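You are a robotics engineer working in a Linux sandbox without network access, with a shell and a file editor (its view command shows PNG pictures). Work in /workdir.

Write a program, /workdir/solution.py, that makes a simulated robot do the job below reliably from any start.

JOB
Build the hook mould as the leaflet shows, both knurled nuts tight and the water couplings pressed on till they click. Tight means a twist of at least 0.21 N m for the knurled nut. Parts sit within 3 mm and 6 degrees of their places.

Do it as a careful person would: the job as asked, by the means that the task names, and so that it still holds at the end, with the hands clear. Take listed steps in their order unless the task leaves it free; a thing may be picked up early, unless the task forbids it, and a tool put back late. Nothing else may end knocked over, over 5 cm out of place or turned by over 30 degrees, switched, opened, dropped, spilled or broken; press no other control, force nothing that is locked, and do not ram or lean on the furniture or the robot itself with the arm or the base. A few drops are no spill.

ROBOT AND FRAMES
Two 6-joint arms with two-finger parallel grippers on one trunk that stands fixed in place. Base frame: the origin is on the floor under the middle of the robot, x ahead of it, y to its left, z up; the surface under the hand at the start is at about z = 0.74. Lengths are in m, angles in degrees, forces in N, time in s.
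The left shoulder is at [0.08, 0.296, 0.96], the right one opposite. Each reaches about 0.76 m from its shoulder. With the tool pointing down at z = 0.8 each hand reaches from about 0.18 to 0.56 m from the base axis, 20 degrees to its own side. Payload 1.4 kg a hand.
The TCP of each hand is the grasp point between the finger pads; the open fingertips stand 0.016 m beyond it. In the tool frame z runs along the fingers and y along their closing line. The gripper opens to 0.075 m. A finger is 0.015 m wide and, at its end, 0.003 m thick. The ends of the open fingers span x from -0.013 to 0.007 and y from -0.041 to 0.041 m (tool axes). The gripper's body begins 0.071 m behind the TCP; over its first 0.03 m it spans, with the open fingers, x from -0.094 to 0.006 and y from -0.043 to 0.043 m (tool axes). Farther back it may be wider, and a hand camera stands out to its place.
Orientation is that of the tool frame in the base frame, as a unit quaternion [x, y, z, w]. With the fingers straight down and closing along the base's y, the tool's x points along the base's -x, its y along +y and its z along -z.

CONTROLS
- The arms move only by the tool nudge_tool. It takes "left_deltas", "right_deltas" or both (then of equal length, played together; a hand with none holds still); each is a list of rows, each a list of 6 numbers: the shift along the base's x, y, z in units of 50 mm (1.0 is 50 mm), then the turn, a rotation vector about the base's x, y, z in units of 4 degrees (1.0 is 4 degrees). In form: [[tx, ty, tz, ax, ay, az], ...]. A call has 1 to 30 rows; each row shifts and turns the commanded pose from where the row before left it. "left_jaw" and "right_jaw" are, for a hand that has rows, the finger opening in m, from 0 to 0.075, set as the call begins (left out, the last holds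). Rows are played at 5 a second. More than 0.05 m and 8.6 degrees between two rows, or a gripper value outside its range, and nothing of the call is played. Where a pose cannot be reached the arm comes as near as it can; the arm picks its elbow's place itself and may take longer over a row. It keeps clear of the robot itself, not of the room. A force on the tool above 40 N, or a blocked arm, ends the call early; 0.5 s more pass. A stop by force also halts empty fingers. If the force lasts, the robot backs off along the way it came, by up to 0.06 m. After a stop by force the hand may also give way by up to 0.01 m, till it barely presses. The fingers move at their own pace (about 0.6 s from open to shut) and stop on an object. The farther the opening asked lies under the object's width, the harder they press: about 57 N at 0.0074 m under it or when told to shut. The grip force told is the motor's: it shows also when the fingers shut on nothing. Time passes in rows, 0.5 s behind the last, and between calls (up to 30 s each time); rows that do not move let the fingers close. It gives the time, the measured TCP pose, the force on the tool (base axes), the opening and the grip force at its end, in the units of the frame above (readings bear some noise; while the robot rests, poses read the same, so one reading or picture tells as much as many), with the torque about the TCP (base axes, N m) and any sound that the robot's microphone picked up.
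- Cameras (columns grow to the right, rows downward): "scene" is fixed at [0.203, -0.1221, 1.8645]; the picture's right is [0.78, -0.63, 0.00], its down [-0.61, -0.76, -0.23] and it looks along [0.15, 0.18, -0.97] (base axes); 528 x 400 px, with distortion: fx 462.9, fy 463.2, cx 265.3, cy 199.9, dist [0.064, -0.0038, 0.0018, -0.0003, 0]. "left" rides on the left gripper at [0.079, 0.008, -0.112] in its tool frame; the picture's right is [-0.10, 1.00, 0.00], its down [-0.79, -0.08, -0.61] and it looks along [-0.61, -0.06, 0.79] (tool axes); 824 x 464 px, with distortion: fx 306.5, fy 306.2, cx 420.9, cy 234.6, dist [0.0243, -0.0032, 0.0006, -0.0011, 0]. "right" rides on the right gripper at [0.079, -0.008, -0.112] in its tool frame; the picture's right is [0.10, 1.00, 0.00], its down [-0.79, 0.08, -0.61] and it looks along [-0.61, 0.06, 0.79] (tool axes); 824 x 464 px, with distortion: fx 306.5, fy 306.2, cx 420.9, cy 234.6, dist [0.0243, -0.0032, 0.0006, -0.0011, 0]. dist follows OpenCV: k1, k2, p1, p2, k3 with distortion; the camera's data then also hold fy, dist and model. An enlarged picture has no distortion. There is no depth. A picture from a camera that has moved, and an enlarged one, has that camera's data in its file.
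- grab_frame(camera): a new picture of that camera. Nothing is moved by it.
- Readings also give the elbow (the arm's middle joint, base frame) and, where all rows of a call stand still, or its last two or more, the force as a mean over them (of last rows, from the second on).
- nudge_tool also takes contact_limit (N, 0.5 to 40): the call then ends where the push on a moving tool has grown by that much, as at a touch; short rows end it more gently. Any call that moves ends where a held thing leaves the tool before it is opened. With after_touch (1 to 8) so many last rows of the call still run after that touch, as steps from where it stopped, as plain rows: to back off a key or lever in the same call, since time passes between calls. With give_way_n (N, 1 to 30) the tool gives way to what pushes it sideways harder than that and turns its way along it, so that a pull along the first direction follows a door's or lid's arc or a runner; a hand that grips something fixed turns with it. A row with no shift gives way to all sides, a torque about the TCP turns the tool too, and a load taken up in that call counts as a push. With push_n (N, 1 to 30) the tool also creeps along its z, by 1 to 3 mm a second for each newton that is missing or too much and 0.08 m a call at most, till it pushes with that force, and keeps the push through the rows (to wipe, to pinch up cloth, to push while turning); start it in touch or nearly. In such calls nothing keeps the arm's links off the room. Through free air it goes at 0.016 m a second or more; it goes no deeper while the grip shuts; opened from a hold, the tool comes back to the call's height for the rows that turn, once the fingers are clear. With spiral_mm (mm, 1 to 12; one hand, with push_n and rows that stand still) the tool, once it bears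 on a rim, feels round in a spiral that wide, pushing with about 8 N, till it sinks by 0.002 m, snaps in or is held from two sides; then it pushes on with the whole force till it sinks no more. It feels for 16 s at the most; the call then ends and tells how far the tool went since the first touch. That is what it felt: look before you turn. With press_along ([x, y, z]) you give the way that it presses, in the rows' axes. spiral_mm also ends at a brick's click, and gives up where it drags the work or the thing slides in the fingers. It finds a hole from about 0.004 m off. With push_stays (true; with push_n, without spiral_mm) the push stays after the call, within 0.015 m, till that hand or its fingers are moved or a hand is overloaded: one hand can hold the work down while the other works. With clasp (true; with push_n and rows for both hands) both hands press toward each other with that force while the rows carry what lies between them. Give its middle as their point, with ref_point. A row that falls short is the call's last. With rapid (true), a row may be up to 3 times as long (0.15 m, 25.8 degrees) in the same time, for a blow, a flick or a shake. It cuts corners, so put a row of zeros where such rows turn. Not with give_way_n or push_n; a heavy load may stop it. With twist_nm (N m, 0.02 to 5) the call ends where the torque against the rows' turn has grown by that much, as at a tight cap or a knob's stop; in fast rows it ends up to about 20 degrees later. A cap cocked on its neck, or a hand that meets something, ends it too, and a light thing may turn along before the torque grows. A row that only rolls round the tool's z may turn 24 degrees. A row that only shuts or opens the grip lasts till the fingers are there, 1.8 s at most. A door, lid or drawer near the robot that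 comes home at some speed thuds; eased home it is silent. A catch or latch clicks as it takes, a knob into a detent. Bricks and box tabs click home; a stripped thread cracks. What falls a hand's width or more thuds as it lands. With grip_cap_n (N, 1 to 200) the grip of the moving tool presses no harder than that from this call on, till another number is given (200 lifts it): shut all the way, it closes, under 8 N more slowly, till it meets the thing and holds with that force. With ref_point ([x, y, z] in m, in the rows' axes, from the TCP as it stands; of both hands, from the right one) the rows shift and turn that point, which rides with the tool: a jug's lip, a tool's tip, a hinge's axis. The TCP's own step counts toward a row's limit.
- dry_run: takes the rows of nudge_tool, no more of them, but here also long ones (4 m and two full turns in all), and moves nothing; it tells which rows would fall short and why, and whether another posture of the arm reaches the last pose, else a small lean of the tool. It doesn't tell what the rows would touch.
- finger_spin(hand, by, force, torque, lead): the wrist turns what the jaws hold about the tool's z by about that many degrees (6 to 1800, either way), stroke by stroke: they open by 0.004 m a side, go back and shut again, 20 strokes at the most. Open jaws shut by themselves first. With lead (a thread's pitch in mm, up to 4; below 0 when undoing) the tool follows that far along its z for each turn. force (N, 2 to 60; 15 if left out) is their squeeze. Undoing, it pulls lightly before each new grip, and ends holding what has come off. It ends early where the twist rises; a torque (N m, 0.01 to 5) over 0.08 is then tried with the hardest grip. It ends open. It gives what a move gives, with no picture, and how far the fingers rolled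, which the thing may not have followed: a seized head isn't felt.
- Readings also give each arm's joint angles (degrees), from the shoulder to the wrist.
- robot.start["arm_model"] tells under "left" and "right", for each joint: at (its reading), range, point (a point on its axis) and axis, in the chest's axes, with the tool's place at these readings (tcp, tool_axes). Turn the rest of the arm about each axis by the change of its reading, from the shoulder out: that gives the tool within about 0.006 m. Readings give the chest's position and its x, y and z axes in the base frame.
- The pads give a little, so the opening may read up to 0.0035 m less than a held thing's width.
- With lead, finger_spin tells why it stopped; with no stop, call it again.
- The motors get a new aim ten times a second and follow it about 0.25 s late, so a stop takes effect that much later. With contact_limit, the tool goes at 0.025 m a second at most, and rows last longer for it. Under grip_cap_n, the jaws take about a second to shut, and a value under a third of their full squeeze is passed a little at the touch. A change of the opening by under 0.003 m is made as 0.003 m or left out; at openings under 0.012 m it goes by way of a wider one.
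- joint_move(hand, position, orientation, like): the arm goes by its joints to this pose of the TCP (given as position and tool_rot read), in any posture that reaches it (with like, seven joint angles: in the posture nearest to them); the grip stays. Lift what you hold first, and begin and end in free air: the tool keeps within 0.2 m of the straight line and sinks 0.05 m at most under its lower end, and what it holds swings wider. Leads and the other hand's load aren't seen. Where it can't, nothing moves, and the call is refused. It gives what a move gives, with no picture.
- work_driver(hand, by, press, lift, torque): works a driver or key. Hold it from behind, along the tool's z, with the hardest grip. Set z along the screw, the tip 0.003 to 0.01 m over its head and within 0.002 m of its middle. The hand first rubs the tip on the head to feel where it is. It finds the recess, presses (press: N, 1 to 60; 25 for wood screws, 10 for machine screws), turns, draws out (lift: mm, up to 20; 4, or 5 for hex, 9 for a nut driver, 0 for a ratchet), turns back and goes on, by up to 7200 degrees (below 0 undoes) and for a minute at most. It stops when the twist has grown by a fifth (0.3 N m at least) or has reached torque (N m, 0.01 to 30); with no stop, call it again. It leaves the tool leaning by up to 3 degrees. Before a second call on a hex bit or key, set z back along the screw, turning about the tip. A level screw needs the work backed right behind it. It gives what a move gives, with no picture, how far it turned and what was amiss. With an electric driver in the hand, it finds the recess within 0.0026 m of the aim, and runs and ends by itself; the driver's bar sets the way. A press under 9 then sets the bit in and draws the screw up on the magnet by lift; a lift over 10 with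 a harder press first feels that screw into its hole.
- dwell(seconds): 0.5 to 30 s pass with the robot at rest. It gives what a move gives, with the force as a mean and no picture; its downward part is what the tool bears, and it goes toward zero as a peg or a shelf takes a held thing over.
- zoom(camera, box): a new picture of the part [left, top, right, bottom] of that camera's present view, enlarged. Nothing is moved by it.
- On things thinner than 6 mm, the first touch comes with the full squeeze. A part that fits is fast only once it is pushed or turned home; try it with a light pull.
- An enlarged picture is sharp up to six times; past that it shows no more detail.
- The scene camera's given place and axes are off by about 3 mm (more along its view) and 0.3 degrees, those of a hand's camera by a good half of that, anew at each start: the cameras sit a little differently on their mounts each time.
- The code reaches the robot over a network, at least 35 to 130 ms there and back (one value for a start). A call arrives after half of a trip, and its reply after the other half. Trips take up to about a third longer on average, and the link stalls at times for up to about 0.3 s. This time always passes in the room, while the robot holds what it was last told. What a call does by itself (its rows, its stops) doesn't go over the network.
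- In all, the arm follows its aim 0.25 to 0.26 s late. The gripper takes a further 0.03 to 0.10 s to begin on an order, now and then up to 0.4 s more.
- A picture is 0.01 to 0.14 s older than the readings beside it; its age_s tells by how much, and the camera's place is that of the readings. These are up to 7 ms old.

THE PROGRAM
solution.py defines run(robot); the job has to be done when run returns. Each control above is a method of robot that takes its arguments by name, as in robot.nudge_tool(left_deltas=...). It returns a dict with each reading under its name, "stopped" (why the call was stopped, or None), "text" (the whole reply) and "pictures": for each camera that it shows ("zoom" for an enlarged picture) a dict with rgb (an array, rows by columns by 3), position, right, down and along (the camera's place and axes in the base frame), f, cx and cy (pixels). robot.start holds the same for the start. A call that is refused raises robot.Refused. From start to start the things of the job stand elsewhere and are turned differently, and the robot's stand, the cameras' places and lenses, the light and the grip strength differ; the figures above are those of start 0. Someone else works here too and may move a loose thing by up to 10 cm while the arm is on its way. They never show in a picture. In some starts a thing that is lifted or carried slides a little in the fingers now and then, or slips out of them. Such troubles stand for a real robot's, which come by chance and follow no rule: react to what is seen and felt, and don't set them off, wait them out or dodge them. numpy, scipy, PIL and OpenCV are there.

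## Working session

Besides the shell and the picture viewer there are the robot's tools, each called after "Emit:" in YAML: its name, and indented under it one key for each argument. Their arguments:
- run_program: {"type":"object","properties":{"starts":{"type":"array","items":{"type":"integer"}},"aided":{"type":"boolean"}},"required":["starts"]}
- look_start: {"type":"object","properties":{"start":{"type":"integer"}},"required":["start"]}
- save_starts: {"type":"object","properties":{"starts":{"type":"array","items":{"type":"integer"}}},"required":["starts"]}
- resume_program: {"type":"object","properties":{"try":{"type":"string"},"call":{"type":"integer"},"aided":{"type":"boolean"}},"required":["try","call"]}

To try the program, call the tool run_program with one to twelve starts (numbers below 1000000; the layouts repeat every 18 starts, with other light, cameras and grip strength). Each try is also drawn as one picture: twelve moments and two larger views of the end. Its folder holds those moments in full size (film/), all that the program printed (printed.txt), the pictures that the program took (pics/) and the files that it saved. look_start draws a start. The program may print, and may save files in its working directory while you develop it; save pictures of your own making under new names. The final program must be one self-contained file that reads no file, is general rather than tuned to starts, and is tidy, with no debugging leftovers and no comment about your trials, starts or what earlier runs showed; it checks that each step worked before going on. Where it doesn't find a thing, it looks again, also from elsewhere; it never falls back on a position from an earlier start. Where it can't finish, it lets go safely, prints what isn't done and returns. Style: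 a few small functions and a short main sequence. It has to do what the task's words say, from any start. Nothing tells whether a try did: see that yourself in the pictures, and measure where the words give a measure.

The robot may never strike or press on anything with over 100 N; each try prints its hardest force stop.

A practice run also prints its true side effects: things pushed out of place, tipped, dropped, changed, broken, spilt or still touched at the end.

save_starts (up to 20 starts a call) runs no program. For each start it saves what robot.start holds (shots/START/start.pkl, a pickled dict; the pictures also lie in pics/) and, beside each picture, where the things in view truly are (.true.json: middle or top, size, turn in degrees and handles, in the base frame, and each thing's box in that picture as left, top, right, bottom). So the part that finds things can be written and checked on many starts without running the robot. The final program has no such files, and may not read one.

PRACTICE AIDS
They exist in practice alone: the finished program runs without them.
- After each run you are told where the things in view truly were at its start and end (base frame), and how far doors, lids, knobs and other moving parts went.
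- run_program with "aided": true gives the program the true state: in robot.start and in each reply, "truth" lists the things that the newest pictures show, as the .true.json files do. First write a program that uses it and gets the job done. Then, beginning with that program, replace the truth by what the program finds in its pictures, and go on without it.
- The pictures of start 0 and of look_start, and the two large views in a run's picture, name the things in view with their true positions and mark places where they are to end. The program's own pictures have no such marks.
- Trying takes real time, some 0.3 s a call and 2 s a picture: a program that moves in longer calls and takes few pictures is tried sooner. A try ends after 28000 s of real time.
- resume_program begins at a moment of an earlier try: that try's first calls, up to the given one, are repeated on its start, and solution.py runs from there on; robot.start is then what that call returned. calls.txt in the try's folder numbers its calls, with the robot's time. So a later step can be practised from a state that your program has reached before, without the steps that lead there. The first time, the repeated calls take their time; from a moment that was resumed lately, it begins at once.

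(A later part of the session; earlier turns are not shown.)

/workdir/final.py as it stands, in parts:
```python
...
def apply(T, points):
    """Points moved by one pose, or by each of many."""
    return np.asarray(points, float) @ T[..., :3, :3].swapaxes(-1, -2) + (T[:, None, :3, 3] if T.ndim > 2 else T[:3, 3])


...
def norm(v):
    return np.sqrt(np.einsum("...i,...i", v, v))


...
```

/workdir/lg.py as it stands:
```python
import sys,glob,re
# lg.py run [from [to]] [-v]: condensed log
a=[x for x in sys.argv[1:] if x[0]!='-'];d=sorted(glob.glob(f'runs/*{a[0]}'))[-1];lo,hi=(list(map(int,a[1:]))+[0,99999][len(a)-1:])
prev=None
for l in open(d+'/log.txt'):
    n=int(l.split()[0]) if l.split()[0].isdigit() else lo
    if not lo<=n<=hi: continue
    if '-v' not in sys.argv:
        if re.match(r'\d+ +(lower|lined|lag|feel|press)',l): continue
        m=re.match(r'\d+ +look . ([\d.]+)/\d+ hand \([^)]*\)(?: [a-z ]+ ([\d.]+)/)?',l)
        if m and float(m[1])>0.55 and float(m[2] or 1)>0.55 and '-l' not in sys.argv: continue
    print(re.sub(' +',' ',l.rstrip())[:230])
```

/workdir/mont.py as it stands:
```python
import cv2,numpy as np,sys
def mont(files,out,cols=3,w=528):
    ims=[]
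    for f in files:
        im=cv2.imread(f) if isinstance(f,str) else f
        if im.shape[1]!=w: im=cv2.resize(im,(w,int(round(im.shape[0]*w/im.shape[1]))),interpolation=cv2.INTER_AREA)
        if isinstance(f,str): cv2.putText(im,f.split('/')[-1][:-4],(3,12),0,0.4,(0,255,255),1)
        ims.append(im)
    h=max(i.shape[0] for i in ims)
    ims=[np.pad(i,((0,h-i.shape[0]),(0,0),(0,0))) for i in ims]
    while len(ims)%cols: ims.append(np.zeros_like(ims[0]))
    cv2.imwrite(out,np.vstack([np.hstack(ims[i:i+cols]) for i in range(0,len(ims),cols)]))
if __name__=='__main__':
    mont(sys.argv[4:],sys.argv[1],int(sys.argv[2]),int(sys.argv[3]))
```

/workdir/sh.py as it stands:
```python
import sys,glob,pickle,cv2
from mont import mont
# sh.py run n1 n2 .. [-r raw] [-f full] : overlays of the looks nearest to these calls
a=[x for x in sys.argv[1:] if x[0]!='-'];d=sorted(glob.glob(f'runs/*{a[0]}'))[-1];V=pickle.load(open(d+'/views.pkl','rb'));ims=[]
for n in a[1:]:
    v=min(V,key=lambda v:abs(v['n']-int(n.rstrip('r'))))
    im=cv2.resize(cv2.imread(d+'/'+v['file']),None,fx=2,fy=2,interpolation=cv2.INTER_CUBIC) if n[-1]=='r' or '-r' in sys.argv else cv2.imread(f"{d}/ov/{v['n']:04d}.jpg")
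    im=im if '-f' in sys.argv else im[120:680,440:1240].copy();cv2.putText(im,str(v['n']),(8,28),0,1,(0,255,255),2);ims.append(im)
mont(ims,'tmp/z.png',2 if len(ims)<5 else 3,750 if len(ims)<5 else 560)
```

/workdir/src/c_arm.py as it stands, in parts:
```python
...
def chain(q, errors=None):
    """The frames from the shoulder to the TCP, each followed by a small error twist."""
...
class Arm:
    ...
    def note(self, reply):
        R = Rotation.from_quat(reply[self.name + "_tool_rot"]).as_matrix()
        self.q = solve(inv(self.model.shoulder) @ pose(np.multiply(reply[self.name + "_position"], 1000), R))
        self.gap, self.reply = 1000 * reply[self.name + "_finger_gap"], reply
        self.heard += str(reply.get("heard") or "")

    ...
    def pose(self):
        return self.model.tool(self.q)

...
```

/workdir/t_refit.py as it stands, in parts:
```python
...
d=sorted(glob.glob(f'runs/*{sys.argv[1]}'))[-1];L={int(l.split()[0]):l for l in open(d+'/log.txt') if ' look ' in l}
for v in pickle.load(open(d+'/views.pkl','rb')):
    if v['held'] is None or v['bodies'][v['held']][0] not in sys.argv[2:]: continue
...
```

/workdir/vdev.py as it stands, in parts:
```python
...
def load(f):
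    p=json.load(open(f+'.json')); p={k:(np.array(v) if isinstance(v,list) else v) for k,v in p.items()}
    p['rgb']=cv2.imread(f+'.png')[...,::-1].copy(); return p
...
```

```bash
cd /workdir && python lg.py 038_start19 0 310 -l | grep -E "look|PLAN|astray" | cut -c1-150
```

```text
15 look l 0.70/235 hand (23.1 5.4 -6.4 1.2 -5.3 0.0)
15 look l 0.72/744 hand (4.2 5.6 -0.9 0.6 0.0 -0.0)
15 look l 0.74/712 hand (-1.8 7.8 1.2 -0.0 -0.3 0.0)
15 look l 0.74/1059 hand (-0.2 0.1 -0.8 0.1 -0.2 0.3) spring:0.44
15 look l 0.75/797 hand (0.9 -0.7 0.4 0.3 0.4 -0.0)
15 look l 0.69/428 hand (0.6 0.4 0.5 -0.0 -0.0 -0.0) spring:0.33
28 look r 0.75/1331 hand (37.0 26.4 -1.5 -0.7 -4.4 4.8) coupling:0.36
28 look r 0.75/1028 hand (-0.7 8.2 -1.6 -0.1 -0.1 0.1)
28 look r 0.75/1214 hand (-0.3 2.9 -0.3 -0.6 -0.2 0.2)
28 look r 0.74/1187 hand (1.5 0.4 -0.1 -0.1 0.2 -0.2)
28 look r 0.73/855 hand (-3.4 1.8 -0.1 -0.1 -0.1 -0.0) coupling:0.37
28 look r 0.73/376 hand (0.3 0.3 0.1 -0.0 0.0 -0.0) coupling:0.43
28 PLAN right spacer (397.6 -179.8) cost 0.45 w 30 tilt 10 to (394.0 -105.8) tilt 10
30 look r 0.72/1199 hand (3.0 -0.9 -0.6 0.1 -0.0 0.3) spacer 0.81/106 true(1.3 0.6 0.0 0.6 0.0)
32 look r 0.69/1107 hand (-0.5 0.3 -0.5 -0.0 0.0 -0.0) spacer 0.79/117 true(1.2 0.3 0.0 0.7 0.0) runner bar:0.40
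36 look r 0.68/1012 hand (-0.2 0.3 0.4 -0.1 0.1 -0.0) spacer 0.78/123 true(0.8 0.8 0.0 0.8 0.0)
40 look r 0.76/1388 hand (-0.1 0.3 0.4 0.0 0.1 -0.0) spacer 0.79/121 true(0.9 -0.2 -0.8 0.7 0.2)
42 look r 0.76/1425 hand (-0.3 -0.3 -0.5 -0.0 -0.0 0.1) spacer 0.79/121 true(0.9 0.7 -1.9 0.1 0.7)
45 look r 0.75/1433 hand (-0.2 -0.2 0.2 0.1 -0.1 0.0) spacer 0.79/122 true(1.0 0.2 -1.7 1.0 -0.2)
66 look r 0.74/1374 hand (0.4 0.8 0.7 0.1 -0.1 0.0) spacer 0.82/95 true(0.8 -0.4 -0.5 0.8 -0.6)
66 PLAN left spacer (400.5 467.2) cost 0.81 w 30 tilt 10 to (425.5 103.8) tilt 10
69 look l 0.64/552 hand (0.1 -2.6 -0.0 0.2 -0.0 0.1) spacer 0.84/106 true(-1.5 -3.1 0.0 0.6 0.0) pocket plate:0.29 spring:0.26
71 look l 0.65/518 hand (0.2 0.1 0.4 0.1 0.1 -0.0) spacer 0.80/119 true(-1.6 -3.1 0.0 0.6 0.0) spring:0.20
76 look l 0.65/529 hand (-0.2 -0.4 0.1 0.1 0.1 0.1) spacer 0.78/125 true(-1.0 -3.9 0.0 -0.2 0.0) spring:0.21
80 look l 0.74/1264 hand (-0.3 2.7 0.1 0.1 -0.3 -0.1) spacer 0.76/125 true(0.4 -0.4 -1.5 -0.0 -0.0)
83 look l 0.74/1267 hand (-0.2 1.1 0.1 0.0 -0.1 -0.2) spacer 0.78/125 true(-0.1 -1.5 -1.7 -0.2 -0.3) coupling:0.43
85 look l 0.74/1284 hand (-0.0 0.3 -0.0 0.0 -0.0 -0.0) spacer 0.79/125 true(0.6 -1.2 -1.5 -0.2 -0.2) coupling:0.43
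106 look l 0.74/1312 hand (0.8 2.2 0.9 0.1 -0.7 -0.2) spacer 0.81/93 true(0.6 -0.6 -0.1 0.1 -0.7)
106 PLAN left ejector plate (521.8 18.3) cost 5.50 w 53 tilt 30 to (409.8 -1.0) tilt 30
108 look l 0.75/1042 hand (0.7 0.7 -0.1 -0.1 0.3 0.0) ejector plate 0.75/214 true(0.5 -0.0 -0.5 -0.2 0.0)
113 look l 0.76/1045 hand (-0.0 1.6 0.4 -0.1 0.2 0.0) ejector plate 0.77/282 true(0.1 0.4 -0.5 -0.0 0.0)
120 look l 0.75/967 hand (-0.7 0.1 -0.4 -0.0 0.0 0.2) ejector plate 0.76/263 true(-0.8 0.0 -0.5 0.1 0.0)
125 astray 0.10 0.57 (14.1 2.4 3.2 -0.1 1.0 0.3)
125 look l 0.68/1177 hand (12.7 1.9 3.3 -0.2 1.7 0.3) ejector plate 0.52/282 true(-0.6 0.8 -3.4 -0.7 8.3)
130 astray 0.12 0.50 (-14.9 -5.5 -0.9 0.6 -0.8 -0.3)
130 look l 0.62/943 hand (-14.5 -4.9 -1.5 1.1 -1.6 -0.1) ejector plate 0.57/284 true(-0.2 -0.4 -3.7 -1.4 7.5)
135 astray 0.37 0.62 (-1.6 1.4 -0.2 -0.8 0.4 -0.6)
135 look l 0.64/1120 hand (-1.5 1.7 -0.3 -0.6 0.1 -0.5) ejector plate 0.54/283 true(0.8 0.2 -3.5 -1.9 8.0)
138 look l 0.66/1102 hand (0.1 -0.0 -0.1 -0.0 0.1 0.0) ejector plate 0.57/284 true(1.1 0.2 -3.0 -1.1 7.9)
153 look l 0.65/1069 hand (0.7 -0.6 0.0 0.1 0.0 0.2) ejector plate 0.56/284 true(1.2 0.6 -3.1 -1.8 7.9)
157 look l 0.66/1094 hand (-0.6 -1.2 -0.5 0.1 -0.1 -0.0) ejector plate 0.56/285 true(1.6 0.5 -4.0 -1.7 7.6)
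162 look l 0.66/1093 hand (0.5 0.3 0.0 -0.1 0.0 -0.0) ejector plate 0.58/285 true(1.9 -0.2 -3.9 -0.9 6.8)
220 look r 0.73/1232 hand (-1.2 -0.1 0.7 -0.0 0.0 -0.2) ejector plate 0.77/190 true(-0.1 -0.5 -1.1 0.1 -0.8)
220 PLAN left spring (402.5 300.0) cost 1.73 w 15.60 tilt 10 to (402.5 -49.4) tilt 10
223 look l 0.68/267 hand (0.1 -2.1 -1.7 0.5 -0.1 -0.0) spring 0.79/39 true(-1.4 -0.9 0.6 0.0 0.0) spring:0.33
228 look l 0.67/221 hand (1.1 0.2 0.2 -0.0 0.0 0.1) spring 0.75/48 true(-1.4 -1.7 0.6 0.0 0.0) spring:0.44
232 look l 0.59/196 hand (-0.0 -0.1 -0.2 -0.0 0.0 -0.0) spring 0.71/54 true(-1.6 -1.8 0.6 0.0 0.0) spring:0.35
236 astray 0.24 0.43 (-13.9 -11.1 11.9 1.4 -1.2 0.2)
236 look l 0.20/1105 hand (-1.4 -0.2 -0.2 0.2 0.1 -0.1) spring 0.65/53 true(-13.3 18.9 -20.2 0.0 -2.7) base:0.42 spacer:0.16 spacer:0.09 ejector plate
244 astray 0.47 0.72 (-0.4 -5.1 2.4 -0.3 0.7 0.1)
244 look l 0.78/1041 hand (-1.2 -4.9 3.6 0.1 0.7 -0.0) spring 0.68/53 true(0.4 -0.9 0.5 0.0 -0.8)
252 astray 0.38 0.77 (1.5 -3.9 1.2 0.5 0.2 0.1)
252 look l 0.78/1050 hand (1.5 -3.9 1.2 0.6 0.2 0.1) spring 0.70/53 true(-0.1 -0.9 0.6 0.0 -0.5)
260 look l 0.76/1045 hand (1.3 -1.2 -1.2 0.2 0.4 0.0) spring 0.71/53 true(0.3 -0.5 1.2 0.0 -0.4)
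270 astray 0.23 0.75 (-5.6 -7.3 -3.0 1.3 -0.6 0.1)
270 look l 0.76/1297 hand (-4.8 -6.9 -2.7 1.3 -0.9 0.1) spring 0.57/53 true(0.3 -1.1 -0.5 0.0 1.5)
280 look l 0.66/230 hand (-0.8 -0.4 -0.1 0.1 -0.1 -0.1) spring 0.82/41 true(-1.4 -1.3 0.6 0.0 0.0) spring:0.30
280 PLAN left spring (290.6 401.1) cost 1.93 w 15.60 tilt 10 to (402.5 -49.4) tilt 10
282 look l 0.64/310 hand (0.5 -0.8 -0.1 0.1 0.0 0.3) spring 0.29/39 true(108.8 -100.8 0.6 0.0 0.0) spring:0.29
285 PLAN left spring (399.7 302.8) cost 1.89 w 15.60 tilt 10 to (402.5 -49.4) tilt 10
287 look l 0.73/643 hand (1.0 -0.2 0.3 -0.1 0.1 -0.0) spring 0.73/38 true(-1.9 -1.8 0.6 0.0 0.0) base:0.06
289 look l 0.74/632 hand (-0.8 -0.0 0.1 -0.1 -0.0 0.0) spring 0.68/48 true(-2.3 -2.3 0.6 0.0 0.0)
298 look l 0.72/537 hand (-0.4 0.3 -0.1 -0.1 -0.0 0.1) spring 0.61/52 true(-2.2 -2.3 0.6 0.0 0.0)
301 astray 0.09 0.78 (-5.2 -10.9 8.8 1.5 0.1 0.1)
301 look l 0.79/1049 hand (-5.1 -10.9 9.1 1.5 0.0 0.1) spring 0.65/52 true(0.9 0.4 1.7 0.0 0.1)
307 astray 0.23 0.75 (2.4 5.9 -5.2 -1.1 0.4 -0.1)
307 look l 0.76/1052 hand (3.0 5.6 -5.9 -1.4 0.4 -0.3) spring 0.66/52 true(0.7 -0.4 0.8 0.0 -0.8)
```

```bash
cd /workdir && cat > tmp/t2.py <<'E'
import sys;sys.path.insert(0,'/workdir')
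from vdev import *
for d in sorted(glob.glob('runs/038_*')):
    V=pickle.load(open(d+'/views.pkl','rb'));out=[];D={'left':[],'right':[]}
    for v in V:
        j=json.load(open(d+'/'+v['file'][:-4]+'.json'));s=1 if v['arm']=='left' else -1
        T=pose((60,300*s,960))@chain(v['q'])[-1]
        D[v['arm']].append((v['n'],apply(inv(T),np.array(j['position'])*1e3),v['q']))
    for a,L in D.items():
        m=np.median([l[1] for l in L],0)
        out+=[(l[0],a[0],round(norm(l[1]-m),1),l[2][2].round()) for l in L if norm(l[1]-m)>2.2]
    print(d,len(V),len(out),[tuple(map(str,o)) for o in sorted(out)[:14]].__repr__().replace("'",''))
print(j.keys())
E
python tmp/t2.py; grep -n "^23[3-7]\|^12[3-6]" runs/038_start19/calls.txt | cut -c1-250
```

```text
runs/038_start19 71 3 [(125, l, 6.5, 85.0), (236, l, 2.3, 44.0), (301, l, 2.8, 42.0)]
runs/038_start20 430 6 [(15, l, 2.3, 71.0), (258, l, 2.3, 107.0), (461, l, 2.3, 48.0), (722, r, 2.8, 84.0), (3353, r, 2.4, 18.0), (3359, r, 2.3, 31.0)]
runs/038_start21 239 6 [(642, r, 2.5, 130.0), (670, r, 2.3, 126.0), (715, l, 2.8, 52.0), (817, r, 2.6, 106.0), (1320, r, 2.3, 90.0), (1350, r, 2.5, 100.0)]
runs/038_start23 201 1 [(1032, r, 2.4, 82.0)]
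runs/038_start25 257 2 [(124, l, 2.4, 35.0), (541, r, 2.4, 31.0)]
runs/038_start28 301 0 []
dict_keys(['position', 'right', 'down', 'along', 'f', 'cx', 'cy', 'fy', 'dist', 'model', 'age_s'])
123:123 160.6 s nudge_tool
124:124 164.0 s nudge_tool
125:125 164.2 s grab_frame
126:126 167.5 s nudge_tool
233:233 361.9 s nudge_tool
234:234 368.9 s nudge_tool
235:235 370.9 s nudge_tool
236:236 371.0 s grab_frame
237:237 372.7 s nudge_tool
```

```bash
cd /workdir && python sh.py 038_start19 236 244 301 307 -f && python - <<'E'
import pickle,numpy as np
np.set_printoptions(precision=1,suppress=True,linewidth=200)
for f in pickle.load(open('/workdir/runs/038_start19/ft.pkl','rb')):
    if 232<=f[0]<=266 or 298<=f[0]<=308 or 121<=f[0]<=130: print(f[0],f[1][0],f[3],f[2]-f[3],np.array(f[4]))
E
```

```text
121 l [-30.5  67.2  47.1  45.1  -4.9  -7.7] [-0.2 -1.  -1.7 -0.2 -0.1 -0.1] [ 5.8 -4.  -4. ]
122 l [-30.4  65.8  45.2  45.6  -4.7  -7.8] [-0.1 -1.1 -0.7 -1.3 -0.1  0.1] [ 5.4 -3.7 -2.4]
123 l [-30.3  65.4  46.8  44.1  -4.7  -7.5] [-0.2 -0.6 -1.3 -0.9 -0.1  0. ] [ 6.8 -3.5 -2.9]
124 l [-34.1  37.1  84.9  29.   -4.2  -4.1] [ 0.   1.7 -0.2  0.8  1.  -0.5] [-0.3 -0.1  2.3]
126 l [-39.8  35.7 104.9   0.5 -10.1 -12.3] [-0.6 -0.2  0.1 -0.1  0.9 -1.5] [ 3.4 -1.1 -1.7]
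127 l [-40.8  34.7 106.1   1.1  -9.4 -14.5] [-0.3 -1.1 -0.7 -1.6  0.2 -0.4] [ 2.8 -2.  -4.3]
128 l [-40.8  33.9 105.2   0.3  -9.6 -13.8] [ 0.1 -1.3 -0.6 -2.3 -0.5  0. ] [ 2.6 -2.5 -2.7]
129 l [-40.5  33.6 105.4  -0.5 -10.  -13.6] [ 0.  -1.  -0.8 -2.1 -0.5  0.2] [ 3.  -1.8 -3.2]
233 l [  9.9  38.3 104.2  44.9  11.7 -79. ] [ 0.1 -0.1 -0.6  0.4 -0.   0.3] [-1.   0.9 -0.6]
235 l [-49.9  62.   44.1  73.1  -8.6 108. ] [-0.2  2.9 -1.   1.5 -0.3  0.4] [-0.5  1.   0.5]
237 l [-50.3  66.3  44.2  74.   -9.1 108.1] [ 0.1  2.1 -0.9  0.4  0.   0.5] [-1.5  2.2  4.2]
238 l [-50.1  66.3  44.1  73.8  -9.  108.3] [ 0.   1.5 -0.6 -0.2  0.3  0.4] [ 1.4 -3.3  2.4]
239 l [-50.   66.4  43.9  73.9  -9.  108.1] [-0.1  0.6 -0.2 -0.9  0.5  0.5] [ 2.  -2.8  2.4]
240 l [-50.   66.3  44.   73.7  -8.8 108.1] [-0.2 -0.   0.2 -1.5  0.6  0.6] [ 2.9 -4.2  1.7]
241 l [-50.3  65.7  45.2  72.8  -8.7 108.2] [ 0.  -0.1 -0.7 -1.2  0.6  0.6] [ 0.  -0.7  0.8]
242 l [-50.   65.7  44.7  73.2  -8.4 108.1] [-0.1 -0.3 -0.9 -1.4  0.3  0.7] [ 3.4 -4.1 -0.9]
243 l [-50.2  66.   44.   73.8  -8.5 108.2] [ 0.  -0.8 -0.4 -2.2  0.1  0.7] [-2.7  1.8 -0.3]
245 l [-50.   67.2  40.8  76.1  -8.3 108.2] [ 0.1  0.2 -1.2 -3.4  0.4  0.9] [-3.6  4.3  0.4]
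246 l [-49.8  68.1  39.   77.1  -7.9 108.3] [-0.1  0.2 -0.3 -5.6  0.3  1. ] [-7.1  7.8  1.3]
247 l [-50.1  67.3  41.8  74.9  -8.4 108.2] [-0.   1.  -2.1 -5.7  0.7  1.1] [ 0.6 -0.5  2.7]
248 l [-50.   68.6  39.5  76.4  -8.3 108.1] [ 0.   0.6 -1.7 -7.3  0.9  1.3] [-8.4  9.7  0.9]
249 l [-49.8  68.4  39.6  76.4  -8.  108.3] [-0.2  0.3 -1.3 -8.8  0.9  1.3] [-3.6  3.6  3.3]
250 l [-50.   68.1  40.3  75.9  -8.2 108.2] [-0.1  0.3 -1.6 -9.8  1.   1.5] [-3.1  2.5  3.1]
251 l [-50.   68.   40.4  75.5  -8.2 108.2] [ -0.1   0.4  -1.9 -10.2   1.2   1.6] [-1.   1.5  3.9]
253 l [-50.   69.5  37.7  77.3  -7.7 108.1] [ -0.3  -0.2  -1.3 -12.2   1.4   1.7] [-11.2  12.5   1.4]
254 l [-49.9  69.4  37.8  77.2  -7.5 107.9] [ -0.5  -0.8  -0.8 -14.    1.3   1.9] [-8.7 11.5  1.8]
255 l [-50.   68.5  39.5  75.9  -7.6 107.8] [ -0.6  -0.5  -2.  -14.5   1.3   2.2] [-11.1  14.1   1.3]
256 l [-49.9  69.   38.4  76.7  -7.4 107.9] [ -0.8  -0.8  -1.9 -15.7   1.2   2.3] [-8.3 11.5  1.7]
257 l [-50.   68.5  39.5  75.8  -7.5 107.9] [ -0.9  -0.4  -3.1 -15.9   1.2   2.5] [-7.3 11.   1.1]
258 l [-50.   69.5  37.4  77.2  -7.7 107.7] [ -1.   -1.2  -2.  -17.6   1.3   2.9] [-8.  12.6  0.1]
259 l [-50.   68.5  39.4  75.8  -7.7 108.1] [ -1.1  -0.9  -3.1 -18.    1.5   2.9] [-14.4  16.9   5.8]
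261 l [-50.   68.7  38.8  76.1  -7.5 108.2] [ -1.3  -0.2  -4.4 -18.4   1.9   2.8] [-5.6 10.8  0.5]
262 l [-50.   69.9  36.3  77.6  -7.5 107.9] [ -1.4  -0.8  -3.2 -20.3   2.4   3.1] [-11.   17.3  -0.3]
263 l [-50.   68.9  38.4  76.2  -7.4 107.9] [ -1.5  -0.4  -4.1 -20.9   2.8   3.4] [-12.6  19.7   0.4]
264 l [-50.   69.5  37.   77.2  -7.3 108. ] [ -1.6  -0.7  -3.4 -22.2   3.    3.4] [-10.8  18.7   1.5]
266 l [-50.1  70.3  31.4  82.5  -8.  108.1] [-0.  -2.4  2.9  1.6 -0.6  0. ] [ 2.1 -2.1 -0.6]
299 l [-13.2  39.8 101.1  47.8  -8.9  77.4] [-0.1  0.2 -0.5 -0.2 -0.3  0. ] [-0.8  0.8 -0.9]
300 l [-50.1  64.9  42.3  75.   -8.7 107.8] [-0.   0.9 -0.2 -0.3 -0.3  0.2] [-4.   4.3 -0.4]
302 l [-49.9  70.3  33.7  78.9  -8.1 108.4] [ 0.2 -1.   2.5 -2.3 -0.1  0.4] [-4.6  5.3 -0.7]
303 l [-49.7  68.4  37.9  76.2  -8.  108.7] [ 0.2 -1.   0.9 -1.6  0.1  0.1] [ 1.  -1.8 -1. ]
304 l [-49.7  68.4  35.3  77.3  -7.5 108.5] [ 0.1 -0.9  2.  -2.  -0.2  0.1] [-1.3  2.2 -0.3]
305 l [-49.6  68.4  35.4  77.3  -7.6 108.3] [ 0.1 -0.9  2.7 -2.3 -0.4  0.3] [-1.2  1.  -0.7]
306 l [-49.7  68.2  36.8  76.5  -7.7 108.4] [ 0.1 -0.7  2.1 -1.8 -0.5  0.3] [-0.6  1.3 -0.5]
308 l [-49.7  67.6  39.9  74.9  -7.8 108.6] [ 0.1  0.6  0.6 -0.7 -0.3  0.3] [ 1.7 -2.1 -0.7]
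```

View /workdir/tmp/z.png

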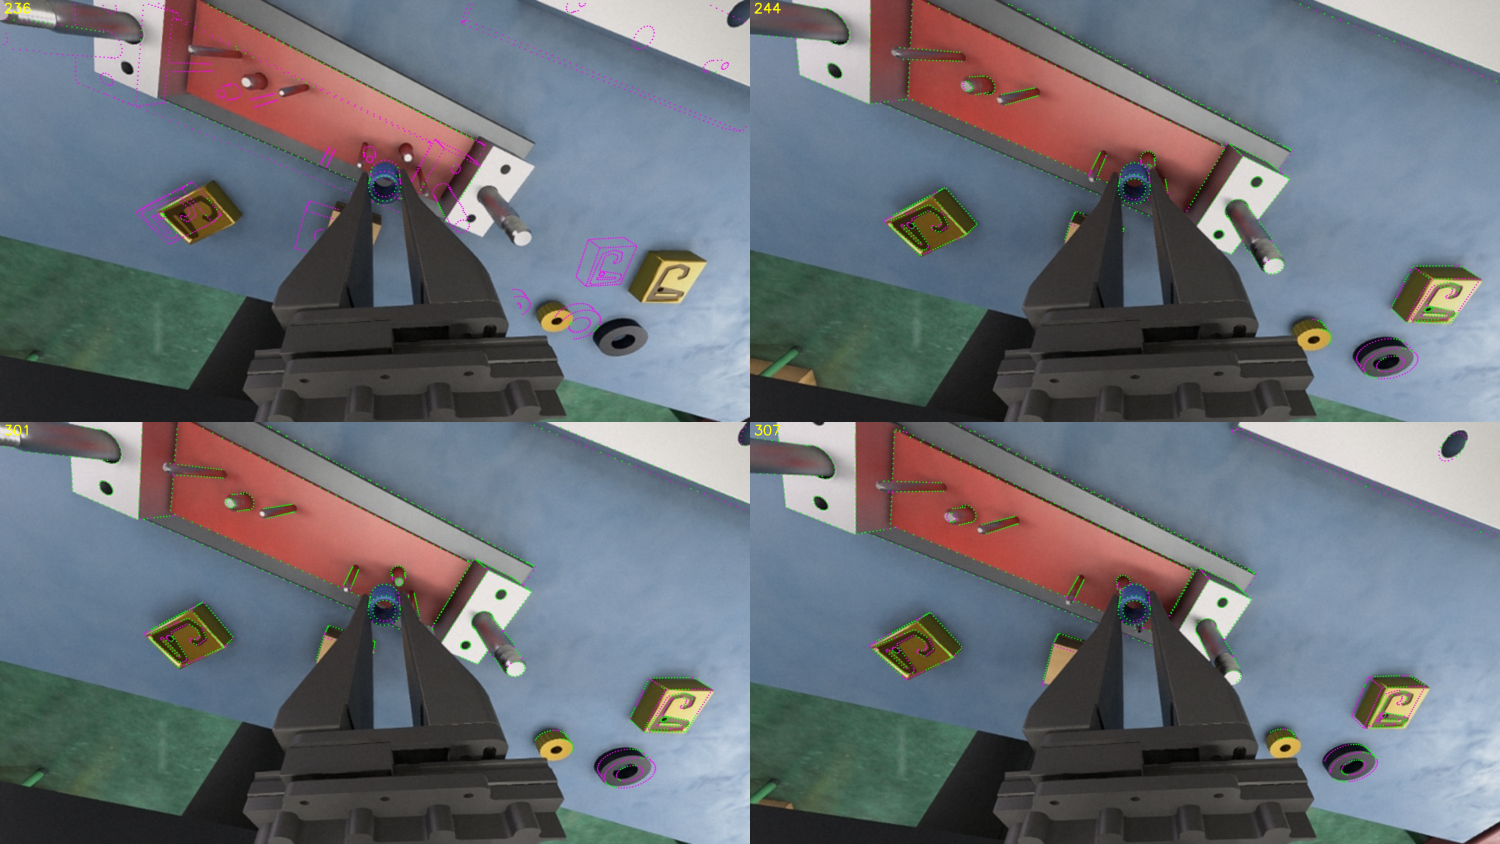

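```bash
cd /workdir && python lg.py 038_start20 590 1000 -l | grep -v " rub " | cut -c1-170 | awk '!/stroke/ || n++%3==0' | head -100
```

```text
590 ended 3.12
595 look r 0.68/755 hand (-1.5 -0.6 0.6 0.0 -0.1 0.1) cover plate 0.84/192 true(-0.5 0.3 0.6 -0.1 -0.4) coupling:0.37
595 seated 0.84 1.27 (0.3 -0.4 0.4 0.2 -0.4 0.1)
595 MARK nut t=859 cpu=63
595 PLAN right nut (451.5 -503.8) cost 0.35 w 29.40 tilt 10 to (467.3 -197.2) tilt 10
597 look r 0.70/432 hand (0.3 1.0 1.0 -0.2 0.1 0.0) nut 0.83/61 true(165.2 879.1 0.0 0.0 0.0)
599 look r 0.67/370 hand (-1.2 0.5 0.1 -0.1 0.0 -0.1) nut 0.81/69 true(165.3 879.7 0.0 0.0 0.0) spacer:0.44
604 look r 0.66/313 hand (-0.3 -0.0 0.1 -0.0 0.0 -0.0) nut 0.76/55 true(164.4 879.5 0.0 0.0 0.0) cover plate:0.21
608 look r 0.76/613 hand (-0.7 -1.0 0.1 -0.0 -0.1 0.3) nut 0.74/55 true(146.7 568.8 -115.9 0.0 -0.6)
612 look r 0.75/620 hand (0.0 0.1 -0.4 -0.1 -0.2 0.1) nut 0.73/55 true(148.5 567.5 -108.6 0.0 -0.3)
616 look r 0.74/628 hand (0.2 -0.2 0.1 0.0 -0.0 -0.0) nut 0.70/57 true(149.0 567.7 -99.7 0.0 -0.2)
624 ended 7.89
628 look r 0.76/615 hand (-0.0 0.8 -0.6 -0.1 -0.2 -0.0) nut 0.77/63 true(148.7 568.0 -92.0 0.0 -0.8)
628 seated 0.77 -0.68 (-0.0 0.1 8.0 -0.6 0.4 0.0)
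628 MARK nut t=900 cpu=67
628 PLAN left nut (616.6 369.1) cost 1.70 w 29.40 tilt 20 to (489.2 13.7) tilt 20
631 look l 0.66/111 hand (-0.2 -0.4 -0.5 0.0 -0.1 0.0) nut 0.82/60 true(-2.9 -0.5 0.0 0.0 0.0)
634 look l 0.64/165 hand (-0.1 -0.3 -0.4 0.1 -0.0 -0.0) nut 0.80/65 true(-3.6 -0.8 0.0 0.0 0.0)
643 look l 0.62/182 hand (0.1 -0.2 -0.2 0.1 0.0 -0.0) nut 0.77/62 true(-3.8 -0.6 0.0 0.0 0.0)
647 look l 0.70/826 hand (0.6 1.2 1.1 -0.2 0.2 -0.3) nut 0.72/62 true(-1.2 1.7 0.5 0.0 0.5)
649 look l 0.69/825 hand (-0.2 -1.0 -0.1 0.1 0.1 0.2) nut 0.70/63 true(-1.6 1.9 1.0 0.0 -0.3)
652 look l 0.70/837 hand (-0.7 -0.9 -0.6 -0.0 0.0 0.1) nut 0.67/62 true(-1.9 2.1 0.8 0.0 0.6)
657 look l 0.70/838 hand (-0.1 -0.1 -0.1 -0.0 0.0 -0.0) nut 0.70/62 true(-1.5 2.1 1.1 0.0 0.9)
665 ended 7.80
669 look l 0.71/784 hand (-0.2 -0.8 0.2 -0.1 0.1 0.0) nut 0.74/63 true(-0.6 0.4 0.9 0.0 -1.2) ejector plate:0.44
669 seated 0.74 -0.45 (0.1 -0.2 8.1 0.5 1.1 -0.0)
672 look r 0.71/650 hand (2.4 0.5 -2.1 0.3 0.2 0.3) nut 0.00/0 true(-0.6 0.4 0.9 0.0 -1.2)
672 nut 0 9.04
675 stroke 24 gap 28.80 0.08 (0.2 0.1 0.0 0.1 0.2 0.7) (0.0 0.2 0.1)
679 look r 0.71/709 hand (-0.2 0.1 1.1 -0.1 -0.0 -0.0) nut 0.00/1 true(-0.6 0.4 0.9 0.0 -1.2)
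679 nut 1 8.59
686 look r 0.72/690 hand (-0.7 -0.3 0.2 0.1 -0.0 -0.1) nut 0.00/0 true(-0.6 0.4 0.9 0.0 -1.2)
686 nut 2 7.29
692 look r 0.71/672 hand (0.8 0.7 0.2 -0.1 0.1 0.1) nut 0.00/0 true(-0.6 0.4 0.9 0.0 -1.2)
692 nut 3 6.90
694 stroke 24 gap 28.60 0.10 (0.2 0.3 -0.3 0.4 0.1 0.8) (-0.1 0.2 0.1)
698 look r 0.71/685 hand (-1.2 -0.8 0.2 0.1 0.0 -0.2) nut 0.00/0 true(-0.6 0.4 0.9 0.0 -1.2)
698 nut 4 5.75
704 look r 0.71/692 hand (1.2 0.7 0.5 -0.0 0.0 0.2) nut 0.00/0 true(-0.6 0.4 0.9 0.0 -1.2)
704 nut 5 5.05
710 look r 0.71/672 hand (-0.7 -0.6 -0.3 0.1 0.0 -0.1) nut 0.00/0 true(-0.6 0.4 0.9 0.0 -1.2)
710 nut 6 3.72
712 stroke 24 gap 28.40 0.16 (0.1 -0.1 0.4 -0.1 0.1 1.3) (0.1 -0.3 0.1)
716 look r 0.71/682 hand (-0.1 -0.0 -0.0 0.0 0.0 -0.0) nut 0.79/0 true(-0.8 0.1 -0.0 0.0 -0.0)
716 nut 7 3.04
722 look r 0.71/681 hand (-0.9 -0.2 0.2 -0.0 0.0 -0.1) nut 0.78/1 true(-0.8 0.1 -0.0 0.0 -0.0) spacer:0.39
722 nut 8 2.23
728 astray 0.35 0.44 (-2.6 2.5 2.5 -0.4 0.6 -0.3)
728 look l 0.61/439 hand (-1.8 2.4 1.2 -0.3 0.1 -0.0) nut 0.72/55 true(-1.3 0.5 0.0 0.0 -0.1) ejector plate:0.37
728 nut 0 10.03
741 astray 0.16 0.62 (0.2 -8.7 -3.3 1.0 -0.2 -0.3)
741 look l 0.65/440 hand (0.5 -8.2 -3.0 1.4 -0.4 -0.4) nut 0.67/56 true(-0.7 -0.5 0.6 0.0 -1.5) coupling:0.31
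741 nut 1 8.44
743 ! nudge_tool stopped in row 2 (left hand): the arm was blocked (hand on something outside); the commanded pose is now the measured one
743 PRINT stopped in row 2 (left hand): the arm was blocked (hand on something outside); the commanded pose is now the measured one
748 astray 0.22 0.71 (2.3 4.9 2.2 -1.0 0.4 0.3)
748 look l 0.68/400 hand (2.0 4.7 2.2 -1.1 0.6 0.4) nut 0.77/64 true(-0.9 -0.3 0.7 0.0 -1.4)
748 nut 0 8.35
751 stroke 16 gap 28.80 -0.01 (0.1 0.4 -1.4 1.2 -1.2 -0.1) (-0.1 -0.1 0.0)
755 look l 0.68/416 hand (-2.3 1.2 0.4 -0.1 0.0 -0.2) nut 0.74/67 true(-0.9 -0.1 0.0 0.0 -1.1)
755 nut 1 7.98
764 look l 0.67/433 hand (-0.2 0.0 -0.0 -0.0 0.0 0.1) nut 0.74/66 true(-0.8 -0.4 0.4 0.0 -1.2)
764 nut 2 7.58
771 look l 0.69/437 hand (0.2 0.2 0.5 -0.1 0.0 0.1) nut 0.77/67 true(-0.9 -0.3 -0.1 0.0 -1.5)
771 nut 3 7.11
773 stroke 16 gap 28.80 0.09 (0.1 0.4 -0.8 0.9 -0.4 0.8) (-0.1 0.3 0.0)
777 look l 0.66/450 hand (0.0 -0.4 -0.5 0.1 0.0 0.0) nut 0.73/65 true(-0.9 -0.4 0.6 0.0 -1.6)
777 nut 4 6.41
784 look l 0.67/434 hand (-0.3 0.2 0.2 -0.0 0.0 -0.1) nut 0.76/67 true(-1.0 -0.2 -0.1 0.0 -1.4)
784 nut 5 6.05
791 look l 0.68/440 hand (0.3 0.1 0.3 -0.1 0.0 0.0) nut 0.75/66 true(-0.9 -0.3 0.5 0.0 -1.5)
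791 nut 6 5.55
793 stroke 16 gap 28.40 0.05 (0.1 0.4 -0.6 0.5 0.0 0.4) (0.1 0.1 0.1)
797 look l 0.66/453 hand (1.2 -1.0 -0.8 0.1 -0.0 0.2) nut 0.77/66 true(-0.9 -0.4 0.0 0.0 -1.7)
797 nut 7 4.96
803 look l 0.68/448 hand (-1.1 0.7 0.3 -0.1 -0.0 -0.1) nut 0.75/66 true(-1.0 -0.2 0.5 0.0 -1.5)
803 nut 8 4.46
809 look l 0.67/441 hand (-0.3 0.2 0.2 -0.0 -0.0 -0.0) nut 0.77/66 true(-0.9 -0.2 -0.0 0.0 -1.4)
809 nut 9 4.02
811 stroke 16 gap 28.00 0.06 (0.2 0.7 -1.2 1.1 0.2 0.5) (0.0 0.1 0.1)
815 look l 0.66/438 hand (0.0 0.2 0.3 -0.0 0.0 0.0) nut 0.77/66 true(-0.9 -0.2 0.6 0.0 -1.4)
815 nut 10 3.45
821 look l 0.66/453 hand (-0.6 0.0 -0.2 0.0 -0.1 -0.1) nut 0.75/66 true(-1.0 -0.3 0.1 0.0 -1.5)
821 nut 11 2.88
827 look l 0.65/447 hand (1.0 -0.1 0.2 -0.0 0.1 0.1) nut 0.71/66 true(-0.9 -0.4 -0.5 0.0 -1.4)
827 nut 12 2.54
829 stroke 16 gap 28.80 0.11 (0.1 -0.4 0.8 -0.3 -0.1 0.9) (0.1 0.3 0.0)
833 look l 0.66/441 hand (0.4 -0.2 -0.1 0.0 0.1 0.1) nut 0.72/66 true(-0.9 -0.3 0.1 0.0 -1.2)
833 nut 13 1.92
839 look r 0.72/674 hand (1.4 0.5 -1.1 0.1 0.2 0.2) nut 0.00/0 true(-0.7 -0.2 0.1 0.0 0.0)
839 nut 0 2.25
844 stroke 6 gap 28.80 0.07 (-0.1 0.6 -1.0 0.6 -0.8 0.6) (-0.0 0.3 0.1)
847 stroke 12 gap 28.80 0.05 (-0.1 0.7 -1.2 0.7 -0.6 0.4) (0.0 -0.1 0.1)
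850 stroke 18 gap 28.80 0.06 (-0.3 0.8 -1.1 0.8 -0.6 0.5) (0.0 0.1 0.1)
853 stroke 24 gap 28.80 0.10 (-0.3 0.4 -0.4 0.5 -0.7 0.8) (0.0 -0.4 0.1)
857 look r 0.68/626 hand (0.7 0.2 0.3 0.0 -0.1 0.1) nut 0.00/0 true(-0.7 -0.2 0.1 0.0 0.0)
857 nut 1 1.79
863 stroke 6 gap 28.00 0.09 (0.0 0.5 -0.9 0.8 0.4 0.8) (-0.1 -0.2 0.0)
866 stroke 12 gap 28.00 0.12 (-0.1 0.7 -1.4 1.6 -0.2 1.0) (0.1 0.1 0.0)
869 stroke 18 gap 28.00 0.10 (-0.1 0.5 -0.8 1.3 -0.5 0.8) (0.1 -0.2 0.1)
```

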